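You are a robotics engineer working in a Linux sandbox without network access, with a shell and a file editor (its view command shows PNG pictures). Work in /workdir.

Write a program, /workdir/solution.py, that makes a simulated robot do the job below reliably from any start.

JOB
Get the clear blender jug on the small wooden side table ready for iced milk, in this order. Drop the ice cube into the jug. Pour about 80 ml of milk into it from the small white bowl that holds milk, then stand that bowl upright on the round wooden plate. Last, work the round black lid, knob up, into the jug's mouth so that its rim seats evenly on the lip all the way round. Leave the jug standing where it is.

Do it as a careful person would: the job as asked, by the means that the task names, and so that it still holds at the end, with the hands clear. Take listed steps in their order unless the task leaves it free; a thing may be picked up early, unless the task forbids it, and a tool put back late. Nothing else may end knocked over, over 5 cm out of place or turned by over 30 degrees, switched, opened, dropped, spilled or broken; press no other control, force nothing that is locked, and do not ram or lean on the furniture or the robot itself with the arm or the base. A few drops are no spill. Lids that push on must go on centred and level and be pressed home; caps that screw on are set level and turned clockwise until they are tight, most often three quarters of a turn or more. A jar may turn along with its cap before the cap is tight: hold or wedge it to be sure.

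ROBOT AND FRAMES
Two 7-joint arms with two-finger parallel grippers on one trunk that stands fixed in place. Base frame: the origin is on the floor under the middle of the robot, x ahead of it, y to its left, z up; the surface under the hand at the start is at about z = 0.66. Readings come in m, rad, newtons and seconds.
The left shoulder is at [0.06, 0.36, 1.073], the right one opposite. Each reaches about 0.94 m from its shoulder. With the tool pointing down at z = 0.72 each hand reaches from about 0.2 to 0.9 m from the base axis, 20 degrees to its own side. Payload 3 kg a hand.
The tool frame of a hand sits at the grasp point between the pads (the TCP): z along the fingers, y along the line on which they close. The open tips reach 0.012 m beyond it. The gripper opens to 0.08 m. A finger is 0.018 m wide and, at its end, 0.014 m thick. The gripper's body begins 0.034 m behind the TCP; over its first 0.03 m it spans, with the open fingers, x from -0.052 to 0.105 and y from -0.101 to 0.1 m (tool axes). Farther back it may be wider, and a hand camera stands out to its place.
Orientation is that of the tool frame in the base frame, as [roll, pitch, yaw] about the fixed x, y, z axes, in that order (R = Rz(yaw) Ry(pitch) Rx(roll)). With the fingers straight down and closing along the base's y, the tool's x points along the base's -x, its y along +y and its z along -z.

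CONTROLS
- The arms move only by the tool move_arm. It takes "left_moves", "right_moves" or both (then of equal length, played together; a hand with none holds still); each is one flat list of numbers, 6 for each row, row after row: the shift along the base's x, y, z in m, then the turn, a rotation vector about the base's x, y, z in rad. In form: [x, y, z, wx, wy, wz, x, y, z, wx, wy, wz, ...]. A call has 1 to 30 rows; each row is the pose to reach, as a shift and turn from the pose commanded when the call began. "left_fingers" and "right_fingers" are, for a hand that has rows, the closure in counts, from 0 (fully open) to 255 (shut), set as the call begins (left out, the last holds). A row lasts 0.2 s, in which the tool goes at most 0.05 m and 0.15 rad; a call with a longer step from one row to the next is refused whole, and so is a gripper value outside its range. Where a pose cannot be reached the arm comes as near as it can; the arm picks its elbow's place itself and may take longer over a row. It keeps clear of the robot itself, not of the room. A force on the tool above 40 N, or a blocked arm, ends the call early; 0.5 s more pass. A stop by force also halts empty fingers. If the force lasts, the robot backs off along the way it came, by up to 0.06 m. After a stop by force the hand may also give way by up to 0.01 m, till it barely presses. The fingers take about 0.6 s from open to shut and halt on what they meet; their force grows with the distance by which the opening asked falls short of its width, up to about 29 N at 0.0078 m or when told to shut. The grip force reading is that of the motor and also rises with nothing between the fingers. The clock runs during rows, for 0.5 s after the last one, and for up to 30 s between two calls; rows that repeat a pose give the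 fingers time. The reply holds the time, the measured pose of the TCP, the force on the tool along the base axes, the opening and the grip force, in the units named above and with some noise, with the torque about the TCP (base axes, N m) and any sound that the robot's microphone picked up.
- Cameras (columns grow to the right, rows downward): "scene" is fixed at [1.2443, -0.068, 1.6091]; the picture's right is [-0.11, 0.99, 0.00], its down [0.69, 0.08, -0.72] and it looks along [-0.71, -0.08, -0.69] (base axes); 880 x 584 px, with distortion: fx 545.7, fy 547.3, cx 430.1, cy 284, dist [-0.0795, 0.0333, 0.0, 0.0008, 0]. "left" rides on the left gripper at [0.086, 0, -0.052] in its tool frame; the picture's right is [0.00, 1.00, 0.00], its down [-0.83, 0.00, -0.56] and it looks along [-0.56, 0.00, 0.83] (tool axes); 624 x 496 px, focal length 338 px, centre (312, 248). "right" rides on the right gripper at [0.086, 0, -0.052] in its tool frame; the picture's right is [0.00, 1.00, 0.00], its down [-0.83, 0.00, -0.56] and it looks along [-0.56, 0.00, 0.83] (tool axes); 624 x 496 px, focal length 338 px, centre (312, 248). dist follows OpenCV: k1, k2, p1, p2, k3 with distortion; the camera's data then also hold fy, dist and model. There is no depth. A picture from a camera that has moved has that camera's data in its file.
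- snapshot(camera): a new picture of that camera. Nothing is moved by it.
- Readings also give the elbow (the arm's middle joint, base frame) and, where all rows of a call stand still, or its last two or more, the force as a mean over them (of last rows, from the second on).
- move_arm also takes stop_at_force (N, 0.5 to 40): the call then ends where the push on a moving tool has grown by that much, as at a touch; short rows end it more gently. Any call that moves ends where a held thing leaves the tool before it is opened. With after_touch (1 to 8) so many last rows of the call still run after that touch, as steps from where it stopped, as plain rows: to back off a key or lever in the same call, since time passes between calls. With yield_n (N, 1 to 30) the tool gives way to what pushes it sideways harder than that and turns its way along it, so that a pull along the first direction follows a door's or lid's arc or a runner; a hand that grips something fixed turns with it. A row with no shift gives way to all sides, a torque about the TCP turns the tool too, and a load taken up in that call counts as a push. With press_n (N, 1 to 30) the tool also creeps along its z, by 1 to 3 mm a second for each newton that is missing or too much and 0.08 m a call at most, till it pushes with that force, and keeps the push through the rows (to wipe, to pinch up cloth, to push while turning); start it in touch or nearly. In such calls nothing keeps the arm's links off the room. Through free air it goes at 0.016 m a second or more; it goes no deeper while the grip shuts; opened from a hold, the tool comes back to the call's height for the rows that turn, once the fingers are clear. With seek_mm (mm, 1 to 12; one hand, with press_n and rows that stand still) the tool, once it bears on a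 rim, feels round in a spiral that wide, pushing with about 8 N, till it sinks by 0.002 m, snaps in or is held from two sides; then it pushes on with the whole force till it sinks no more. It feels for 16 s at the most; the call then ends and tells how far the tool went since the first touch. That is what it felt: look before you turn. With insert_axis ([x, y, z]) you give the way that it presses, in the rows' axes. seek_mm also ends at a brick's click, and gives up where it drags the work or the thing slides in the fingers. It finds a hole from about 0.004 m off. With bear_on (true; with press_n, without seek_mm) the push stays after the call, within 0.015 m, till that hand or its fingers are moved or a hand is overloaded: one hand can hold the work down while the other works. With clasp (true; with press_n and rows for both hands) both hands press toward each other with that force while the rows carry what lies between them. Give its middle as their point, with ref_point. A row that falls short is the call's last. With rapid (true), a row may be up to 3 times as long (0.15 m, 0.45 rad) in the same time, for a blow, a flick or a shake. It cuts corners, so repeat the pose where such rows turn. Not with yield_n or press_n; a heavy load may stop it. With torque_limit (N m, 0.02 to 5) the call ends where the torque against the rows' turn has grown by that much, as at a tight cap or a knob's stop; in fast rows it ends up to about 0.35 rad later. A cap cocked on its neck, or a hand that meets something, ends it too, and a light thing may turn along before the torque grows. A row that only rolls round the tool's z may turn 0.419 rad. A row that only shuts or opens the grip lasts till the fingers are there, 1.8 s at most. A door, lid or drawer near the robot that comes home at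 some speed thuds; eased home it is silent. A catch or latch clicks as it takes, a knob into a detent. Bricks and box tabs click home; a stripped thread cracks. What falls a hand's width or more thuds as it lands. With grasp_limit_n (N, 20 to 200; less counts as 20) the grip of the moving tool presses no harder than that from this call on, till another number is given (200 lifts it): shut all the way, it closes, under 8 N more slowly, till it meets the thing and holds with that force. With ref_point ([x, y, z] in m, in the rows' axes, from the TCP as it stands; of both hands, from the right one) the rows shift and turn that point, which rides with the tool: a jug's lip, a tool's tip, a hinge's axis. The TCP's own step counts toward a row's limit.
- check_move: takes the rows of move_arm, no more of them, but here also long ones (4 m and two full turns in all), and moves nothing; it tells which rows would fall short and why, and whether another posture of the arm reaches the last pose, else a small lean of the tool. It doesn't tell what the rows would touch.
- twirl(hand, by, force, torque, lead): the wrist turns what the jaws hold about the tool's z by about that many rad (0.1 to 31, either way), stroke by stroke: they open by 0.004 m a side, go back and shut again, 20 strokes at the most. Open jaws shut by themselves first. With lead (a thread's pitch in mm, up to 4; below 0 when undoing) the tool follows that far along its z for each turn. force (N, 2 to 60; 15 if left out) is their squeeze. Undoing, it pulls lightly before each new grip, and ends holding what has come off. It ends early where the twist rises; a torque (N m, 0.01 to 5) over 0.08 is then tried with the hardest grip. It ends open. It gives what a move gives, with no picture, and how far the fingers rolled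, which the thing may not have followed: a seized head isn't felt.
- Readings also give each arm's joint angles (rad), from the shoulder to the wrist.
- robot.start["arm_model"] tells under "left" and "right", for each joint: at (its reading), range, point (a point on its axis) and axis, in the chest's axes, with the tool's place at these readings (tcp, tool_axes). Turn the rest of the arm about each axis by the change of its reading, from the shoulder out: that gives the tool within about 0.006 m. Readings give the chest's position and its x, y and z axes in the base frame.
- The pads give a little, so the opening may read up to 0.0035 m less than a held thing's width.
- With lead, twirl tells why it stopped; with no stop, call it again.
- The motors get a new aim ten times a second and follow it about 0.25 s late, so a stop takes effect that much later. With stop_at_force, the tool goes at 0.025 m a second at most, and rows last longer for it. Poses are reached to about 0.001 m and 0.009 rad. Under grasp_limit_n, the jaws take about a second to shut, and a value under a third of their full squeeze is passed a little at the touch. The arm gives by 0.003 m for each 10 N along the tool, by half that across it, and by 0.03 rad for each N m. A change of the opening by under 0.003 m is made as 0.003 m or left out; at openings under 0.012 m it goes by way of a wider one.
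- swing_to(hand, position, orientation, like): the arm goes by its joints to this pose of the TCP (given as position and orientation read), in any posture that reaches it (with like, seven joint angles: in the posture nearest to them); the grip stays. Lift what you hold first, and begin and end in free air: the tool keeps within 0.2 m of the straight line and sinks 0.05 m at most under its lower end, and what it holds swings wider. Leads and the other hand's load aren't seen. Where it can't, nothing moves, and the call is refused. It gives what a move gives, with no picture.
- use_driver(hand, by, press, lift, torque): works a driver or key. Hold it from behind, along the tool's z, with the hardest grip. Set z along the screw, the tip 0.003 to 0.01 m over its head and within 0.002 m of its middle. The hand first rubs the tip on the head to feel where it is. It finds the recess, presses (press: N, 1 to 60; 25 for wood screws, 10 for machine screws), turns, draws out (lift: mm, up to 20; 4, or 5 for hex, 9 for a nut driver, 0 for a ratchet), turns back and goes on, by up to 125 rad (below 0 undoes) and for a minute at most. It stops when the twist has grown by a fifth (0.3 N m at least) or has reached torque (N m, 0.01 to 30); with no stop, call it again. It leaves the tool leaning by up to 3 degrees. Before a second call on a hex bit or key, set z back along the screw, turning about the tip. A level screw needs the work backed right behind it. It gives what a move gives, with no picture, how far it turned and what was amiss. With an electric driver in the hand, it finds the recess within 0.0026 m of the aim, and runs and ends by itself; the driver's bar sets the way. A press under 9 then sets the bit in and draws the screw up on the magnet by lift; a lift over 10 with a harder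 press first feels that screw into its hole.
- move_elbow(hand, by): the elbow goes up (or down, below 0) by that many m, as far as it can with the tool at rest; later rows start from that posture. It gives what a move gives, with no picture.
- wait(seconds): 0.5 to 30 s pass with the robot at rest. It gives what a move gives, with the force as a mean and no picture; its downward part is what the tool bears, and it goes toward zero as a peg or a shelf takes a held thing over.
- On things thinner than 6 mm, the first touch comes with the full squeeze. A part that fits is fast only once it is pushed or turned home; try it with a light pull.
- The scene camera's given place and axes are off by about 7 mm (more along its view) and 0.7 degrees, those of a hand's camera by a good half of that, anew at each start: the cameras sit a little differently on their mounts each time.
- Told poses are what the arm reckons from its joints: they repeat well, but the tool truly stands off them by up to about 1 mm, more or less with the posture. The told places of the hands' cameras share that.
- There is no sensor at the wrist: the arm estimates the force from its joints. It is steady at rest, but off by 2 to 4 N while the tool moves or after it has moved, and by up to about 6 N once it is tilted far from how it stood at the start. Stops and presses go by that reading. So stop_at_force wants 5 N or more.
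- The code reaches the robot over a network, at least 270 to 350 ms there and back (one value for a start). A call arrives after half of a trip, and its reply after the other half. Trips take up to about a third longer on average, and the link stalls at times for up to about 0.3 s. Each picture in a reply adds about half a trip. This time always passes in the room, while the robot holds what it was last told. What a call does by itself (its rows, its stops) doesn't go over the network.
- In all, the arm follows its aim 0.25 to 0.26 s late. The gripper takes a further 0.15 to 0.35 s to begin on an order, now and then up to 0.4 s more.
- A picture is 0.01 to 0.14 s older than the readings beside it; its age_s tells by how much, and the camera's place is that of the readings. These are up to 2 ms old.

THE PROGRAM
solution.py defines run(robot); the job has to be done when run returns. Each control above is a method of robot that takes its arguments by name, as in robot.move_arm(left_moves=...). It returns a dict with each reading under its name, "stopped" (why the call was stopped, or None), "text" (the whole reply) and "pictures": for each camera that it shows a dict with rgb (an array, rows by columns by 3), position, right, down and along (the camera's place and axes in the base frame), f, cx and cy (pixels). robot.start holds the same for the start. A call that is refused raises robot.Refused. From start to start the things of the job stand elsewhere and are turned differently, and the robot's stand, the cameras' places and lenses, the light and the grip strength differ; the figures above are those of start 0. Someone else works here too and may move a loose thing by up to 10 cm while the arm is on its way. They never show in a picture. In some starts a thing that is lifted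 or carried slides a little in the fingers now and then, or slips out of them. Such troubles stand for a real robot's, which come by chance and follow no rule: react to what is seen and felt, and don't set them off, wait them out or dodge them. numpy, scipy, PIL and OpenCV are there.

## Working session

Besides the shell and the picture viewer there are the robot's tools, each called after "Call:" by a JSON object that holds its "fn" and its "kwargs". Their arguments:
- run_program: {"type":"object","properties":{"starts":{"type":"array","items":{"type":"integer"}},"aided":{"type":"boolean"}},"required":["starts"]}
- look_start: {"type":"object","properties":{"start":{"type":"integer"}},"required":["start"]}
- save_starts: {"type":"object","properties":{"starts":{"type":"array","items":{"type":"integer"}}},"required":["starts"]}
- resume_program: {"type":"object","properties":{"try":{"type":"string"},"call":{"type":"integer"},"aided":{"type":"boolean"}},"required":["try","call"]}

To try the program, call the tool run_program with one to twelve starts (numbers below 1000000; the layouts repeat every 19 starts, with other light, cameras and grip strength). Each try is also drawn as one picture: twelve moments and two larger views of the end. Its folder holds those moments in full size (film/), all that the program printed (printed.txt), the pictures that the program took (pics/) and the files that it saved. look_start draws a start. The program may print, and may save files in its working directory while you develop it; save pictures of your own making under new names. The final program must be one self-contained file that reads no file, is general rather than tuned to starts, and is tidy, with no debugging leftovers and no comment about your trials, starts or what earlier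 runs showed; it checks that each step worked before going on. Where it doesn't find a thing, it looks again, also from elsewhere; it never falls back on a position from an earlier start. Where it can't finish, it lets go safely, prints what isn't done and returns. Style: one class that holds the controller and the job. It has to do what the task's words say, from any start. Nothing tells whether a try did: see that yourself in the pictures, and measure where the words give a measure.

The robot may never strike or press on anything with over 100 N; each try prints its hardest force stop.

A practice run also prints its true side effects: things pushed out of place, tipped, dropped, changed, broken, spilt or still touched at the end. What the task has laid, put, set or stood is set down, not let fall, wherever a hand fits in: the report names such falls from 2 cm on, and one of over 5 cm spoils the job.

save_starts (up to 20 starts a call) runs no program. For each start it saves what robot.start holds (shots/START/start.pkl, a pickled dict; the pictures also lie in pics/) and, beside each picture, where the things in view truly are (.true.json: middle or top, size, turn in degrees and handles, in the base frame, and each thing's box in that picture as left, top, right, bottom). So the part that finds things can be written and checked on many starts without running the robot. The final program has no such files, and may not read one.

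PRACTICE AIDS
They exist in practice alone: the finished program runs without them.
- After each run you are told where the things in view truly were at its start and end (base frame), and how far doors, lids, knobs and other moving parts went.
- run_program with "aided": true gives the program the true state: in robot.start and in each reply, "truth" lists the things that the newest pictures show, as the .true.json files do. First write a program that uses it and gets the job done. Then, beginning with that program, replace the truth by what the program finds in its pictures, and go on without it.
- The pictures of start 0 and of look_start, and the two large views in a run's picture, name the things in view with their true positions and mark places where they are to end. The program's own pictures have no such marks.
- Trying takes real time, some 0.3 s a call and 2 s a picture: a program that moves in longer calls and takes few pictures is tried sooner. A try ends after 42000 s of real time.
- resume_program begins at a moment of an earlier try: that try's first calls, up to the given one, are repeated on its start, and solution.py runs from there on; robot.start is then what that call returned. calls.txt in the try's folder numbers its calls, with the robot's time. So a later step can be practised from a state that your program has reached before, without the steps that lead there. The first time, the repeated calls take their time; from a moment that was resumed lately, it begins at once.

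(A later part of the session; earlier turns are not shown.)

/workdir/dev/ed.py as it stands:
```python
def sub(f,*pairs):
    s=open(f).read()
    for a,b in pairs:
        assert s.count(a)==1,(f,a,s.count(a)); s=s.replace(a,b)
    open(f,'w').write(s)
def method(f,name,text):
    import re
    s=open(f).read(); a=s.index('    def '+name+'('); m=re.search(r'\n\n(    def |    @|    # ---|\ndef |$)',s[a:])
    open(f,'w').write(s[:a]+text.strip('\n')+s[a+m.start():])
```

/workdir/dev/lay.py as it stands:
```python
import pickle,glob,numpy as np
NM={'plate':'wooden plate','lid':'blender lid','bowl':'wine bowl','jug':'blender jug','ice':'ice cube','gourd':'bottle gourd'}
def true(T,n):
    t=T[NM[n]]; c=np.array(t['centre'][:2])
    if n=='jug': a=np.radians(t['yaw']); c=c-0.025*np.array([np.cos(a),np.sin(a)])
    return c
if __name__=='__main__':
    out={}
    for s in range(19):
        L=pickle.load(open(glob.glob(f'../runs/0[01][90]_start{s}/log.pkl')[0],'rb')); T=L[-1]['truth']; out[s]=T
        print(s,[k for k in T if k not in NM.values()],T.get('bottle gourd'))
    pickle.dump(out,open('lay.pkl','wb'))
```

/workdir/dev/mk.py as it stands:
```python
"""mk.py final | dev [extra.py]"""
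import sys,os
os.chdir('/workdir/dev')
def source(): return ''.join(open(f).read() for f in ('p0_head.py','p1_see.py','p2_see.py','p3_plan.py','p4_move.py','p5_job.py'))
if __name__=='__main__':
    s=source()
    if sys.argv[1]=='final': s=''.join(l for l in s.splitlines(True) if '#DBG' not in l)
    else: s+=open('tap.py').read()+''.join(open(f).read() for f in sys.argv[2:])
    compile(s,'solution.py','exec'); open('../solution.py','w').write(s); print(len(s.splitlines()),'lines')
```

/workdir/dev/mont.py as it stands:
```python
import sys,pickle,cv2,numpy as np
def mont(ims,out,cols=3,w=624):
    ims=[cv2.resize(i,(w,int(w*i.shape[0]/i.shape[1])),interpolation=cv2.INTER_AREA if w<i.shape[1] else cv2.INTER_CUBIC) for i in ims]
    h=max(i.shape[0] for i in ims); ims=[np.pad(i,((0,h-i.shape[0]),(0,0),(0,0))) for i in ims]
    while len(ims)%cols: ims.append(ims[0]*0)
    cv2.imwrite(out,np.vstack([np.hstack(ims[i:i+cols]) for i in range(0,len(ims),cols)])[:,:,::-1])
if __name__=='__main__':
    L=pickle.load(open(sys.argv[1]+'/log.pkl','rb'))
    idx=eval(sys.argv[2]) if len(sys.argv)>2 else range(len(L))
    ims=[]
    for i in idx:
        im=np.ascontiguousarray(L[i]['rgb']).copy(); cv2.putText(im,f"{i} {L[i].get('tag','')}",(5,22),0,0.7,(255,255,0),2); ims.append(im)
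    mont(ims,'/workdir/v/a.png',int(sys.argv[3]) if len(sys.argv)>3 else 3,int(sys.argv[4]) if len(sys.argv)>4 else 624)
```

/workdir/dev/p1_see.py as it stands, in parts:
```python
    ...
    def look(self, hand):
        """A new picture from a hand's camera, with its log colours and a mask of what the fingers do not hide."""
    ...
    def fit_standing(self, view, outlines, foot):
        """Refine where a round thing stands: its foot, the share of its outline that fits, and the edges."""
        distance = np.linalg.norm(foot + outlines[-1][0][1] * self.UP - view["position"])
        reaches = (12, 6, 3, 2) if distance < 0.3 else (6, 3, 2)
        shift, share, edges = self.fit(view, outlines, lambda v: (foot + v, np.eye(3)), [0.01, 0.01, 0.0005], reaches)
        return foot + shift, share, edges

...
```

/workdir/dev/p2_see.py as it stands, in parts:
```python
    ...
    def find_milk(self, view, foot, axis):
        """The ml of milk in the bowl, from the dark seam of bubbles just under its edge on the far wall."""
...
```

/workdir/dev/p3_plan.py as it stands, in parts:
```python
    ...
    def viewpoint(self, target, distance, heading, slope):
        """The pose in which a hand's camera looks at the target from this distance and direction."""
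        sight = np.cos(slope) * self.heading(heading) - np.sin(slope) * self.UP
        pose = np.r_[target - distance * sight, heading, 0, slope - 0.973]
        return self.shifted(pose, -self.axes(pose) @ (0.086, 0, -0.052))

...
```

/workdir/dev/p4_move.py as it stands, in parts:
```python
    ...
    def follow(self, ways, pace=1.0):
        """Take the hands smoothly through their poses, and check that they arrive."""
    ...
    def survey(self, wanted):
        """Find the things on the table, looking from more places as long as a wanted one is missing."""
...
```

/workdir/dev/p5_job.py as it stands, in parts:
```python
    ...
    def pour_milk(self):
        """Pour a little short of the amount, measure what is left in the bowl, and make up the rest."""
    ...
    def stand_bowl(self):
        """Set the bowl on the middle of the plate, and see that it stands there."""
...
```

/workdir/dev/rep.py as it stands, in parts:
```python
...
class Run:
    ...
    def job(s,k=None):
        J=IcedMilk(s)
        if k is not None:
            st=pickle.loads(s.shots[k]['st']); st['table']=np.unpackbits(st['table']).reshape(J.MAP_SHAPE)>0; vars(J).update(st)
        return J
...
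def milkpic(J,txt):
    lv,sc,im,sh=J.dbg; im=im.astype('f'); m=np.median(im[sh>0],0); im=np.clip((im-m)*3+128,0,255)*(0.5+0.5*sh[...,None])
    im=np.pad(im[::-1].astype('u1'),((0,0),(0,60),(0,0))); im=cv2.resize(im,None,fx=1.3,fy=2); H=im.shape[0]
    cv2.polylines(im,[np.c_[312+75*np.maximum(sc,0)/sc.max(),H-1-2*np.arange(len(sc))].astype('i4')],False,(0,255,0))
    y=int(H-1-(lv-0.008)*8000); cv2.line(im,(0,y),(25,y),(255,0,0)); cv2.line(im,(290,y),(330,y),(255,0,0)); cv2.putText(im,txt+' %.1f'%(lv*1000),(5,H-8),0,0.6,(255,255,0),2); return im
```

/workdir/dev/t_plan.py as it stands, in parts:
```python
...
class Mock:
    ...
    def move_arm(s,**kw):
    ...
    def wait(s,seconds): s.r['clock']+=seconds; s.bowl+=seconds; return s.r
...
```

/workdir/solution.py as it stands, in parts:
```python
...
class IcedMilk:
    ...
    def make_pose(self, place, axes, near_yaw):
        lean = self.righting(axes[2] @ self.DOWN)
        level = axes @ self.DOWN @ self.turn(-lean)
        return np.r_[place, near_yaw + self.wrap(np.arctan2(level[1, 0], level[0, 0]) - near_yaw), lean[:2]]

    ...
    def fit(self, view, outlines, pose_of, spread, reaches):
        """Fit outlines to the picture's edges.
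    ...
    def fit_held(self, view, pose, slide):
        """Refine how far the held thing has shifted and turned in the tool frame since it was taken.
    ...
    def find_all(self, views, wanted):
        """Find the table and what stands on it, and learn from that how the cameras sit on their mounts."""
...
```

View /workdir/v/a.png

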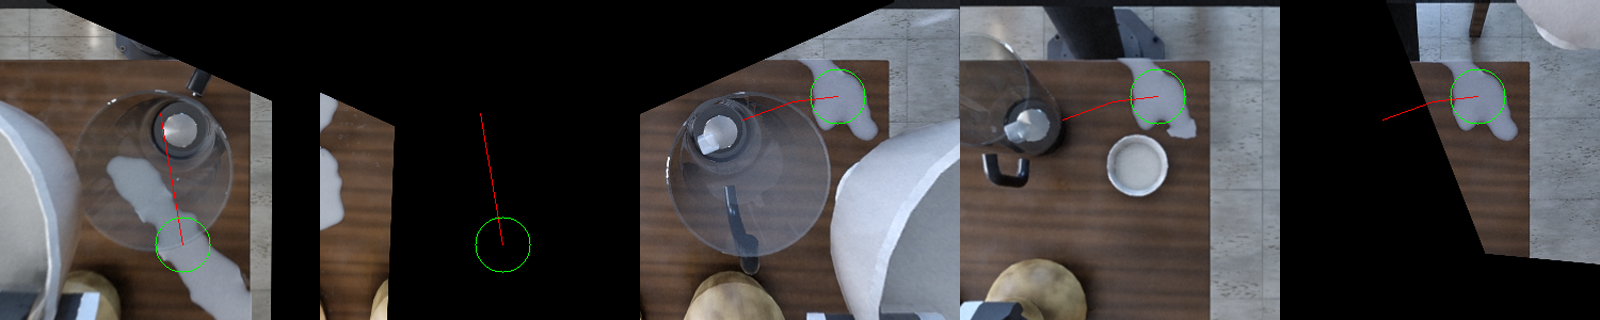

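```bash
cd /workdir && sed -n '60,65p' runs/021_start27/calls.txt | cut -c1-150; sed -n '32,37p' runs/019_start14/calls.txt | cut -c1-150; cat > dev/lift.py <<'E'
import numpy as np
from scipy.spatial.transform import Rotation
HAND,ROWS,LIMIT=PARAMS
def show(r):
    t=r['truth']; t=t['things'] if isinstance(t,dict) else t
    b=[x for x in t if x['name'] in('wine bowl','cunca')][0]
    R=Rotation.from_euler('xyz',r[HAND+'_orientation']).as_matrix()
    print(r['clock'],((np.array(b['centre'])-r[HAND+'_position'])@R*1e3).round(),b['tilt'],r[HAND+'_width'],r[HAND+'_grasp_force'],r['stopped'])
def run(robot):
    show(robot.start)
    e=(1-np.cos(np.linspace(0,np.pi,ROWS+1)[1:]))/2
    rows=np.zeros((ROWS,6)); rows[:,2]=0.275*e
    show(robot.move_arm(**{HAND+'_moves':rows.ravel().tolist()},**LIMIT))
    show(robot.wait(seconds=2))
E
sed "s/PARAMS/'right',21,{}/" dev/lift.py > solution.py
```

```text
60 136.0 s snapshot
61 138.9 s move_arm
62 139.3 s snapshot
63 144.7 s move_arm
64 149.9 s move_arm
65 155.1 s move_arm
32 88.4 s snapshot
33 91.2 s move_arm
34 91.6 s snapshot
35 97.1 s move_arm
36 102.0 s move_arm
37 102.3 s snapshot
```

Call:
{"fn": "resume_program", "kwargs": {"try": "021_start27", "call": 61, "aided": true}}

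```text
start 27: the program ran to its end; ended at 144 s after 2 calls; force stops 0; side effects: cunca tipped; spilled 106 ml or g; something was spilt; picture: runs/022_start27/film.png
truly, at the start (base frame, m): ice cube middle [0.55, -0.223, 0.674], turned -78.0 degrees; blender jug middle [0.406, -0.011, 0.763], turned 5.0 degrees; wine bowl middle [0.324, 0.211, 0.687], turned 48.0 degrees; wooden plate middle [0.749, -0.259, 0.669], turned -176.0 degrees; blender lid middle [0.415, -0.301, 0.679], turned 15.0 degrees; bottle gourd middle [0.7, 0.005, 0.765], turned 90.0 degrees
truly, at the end (base frame, m): ice cube middle [0.396, -0.035, 0.697], turned 113.0 degrees; blender jug middle [0.406, -0.011, 0.763], turned 5.0 degrees; wine bowl middle [0.348, 0.212, 0.693], turned 62.0 degrees; wooden plate middle [0.749, -0.259, 0.669], turned -176.0 degrees; blender lid middle [0.415, -0.301, 0.679], turned 15.0 degrees; bottle gourd middle [0.7, 0.005, 0.765], turned 90.0 degrees
138.9 [-2. 37. 29.] 0 0.0029 22.1 None
141.3 [  8. -13. 103.] 56 0.0 16.1 stopped in row 8 (right hand): the held thing left the tool; the commanded pose is now the measured one
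144.1 [  8. -13. 103.] 56 0.0 16.4 None
```

Call:
{"fn": "resume_program", "kwargs": {"try": "021_start27", "call": 61, "aided": true}}

```text
start 27: the program ran to its end; ended at 147 s after 2 calls; force stops 0; side effects: spilled 7 ml or g; cunca is still touched; something was spilt; picture: runs/023_start27/film.png
truly, at the start (base frame, m): ice cube middle [0.55, -0.223, 0.674], turned -78.0 degrees; blender jug middle [0.406, -0.011, 0.763], turned 5.0 degrees; wine bowl middle [0.324, 0.211, 0.687], turned 48.0 degrees; wooden plate middle [0.749, -0.259, 0.669], turned -176.0 degrees; blender lid middle [0.415, -0.301, 0.679], turned 15.0 degrees; bottle gourd middle [0.7, 0.005, 0.765], turned 90.0 degrees
truly, at the end (base frame, m): ice cube middle [0.396, -0.035, 0.697], turned 113.0 degrees; blender jug middle [0.406, -0.011, 0.763], turned 5.0 degrees; wine bowl middle [0.32, 0.21, 0.958], turned 48.0 degrees; wooden plate middle [0.749, -0.259, 0.669], turned -176.0 degrees; blender lid middle [0.415, -0.301, 0.679], turned 15.0 degrees
138.9 [-2. 37. 29.] 0 0.0029 22.1 None
143.9 [-2. 36. 47.] 3 0.0027 21.9 None
146.8 [-2. 35. 47.] 3 0.0027 21.9 None
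```

Call:
{"fn": "resume_program", "kwargs": {"try": "021_start27", "call": 61, "aided": true}}

```text
start 27: the program ran to its end; ended at 147 s after 2 calls; force stops 0; side effects: spilled 7 ml or g; cunca is still touched; something was spilt; picture: runs/024_start27/film.png
truly, at the start (base frame, m): ice cube middle [0.55, -0.223, 0.674], turned -78.0 degrees; blender jug middle [0.406, -0.011, 0.763], turned 5.0 degrees; wine bowl middle [0.324, 0.211, 0.687], turned 48.0 degrees; wooden plate middle [0.749, -0.259, 0.669], turned -176.0 degrees; blender lid middle [0.415, -0.301, 0.679], turned 15.0 degrees; bottle gourd middle [0.7, 0.005, 0.765], turned 90.0 degrees
truly, at the end (base frame, m): ice cube middle [0.396, -0.035, 0.697], turned 113.0 degrees; blender jug middle [0.406, -0.011, 0.763], turned 5.0 degrees; wine bowl middle [0.321, 0.211, 0.964], turned 48.0 degrees; wooden plate middle [0.749, -0.259, 0.669], turned -176.0 degrees; blender lid middle [0.415, -0.301, 0.679], turned 15.0 degrees
138.9 [-2. 37. 29.] 0 0.0029 22.1 None
143.9 [-2. 36. 40.] 2 0.0027 21.9 None
146.8 [-3. 36. 40.] 2 0.0027 21.9 None
```

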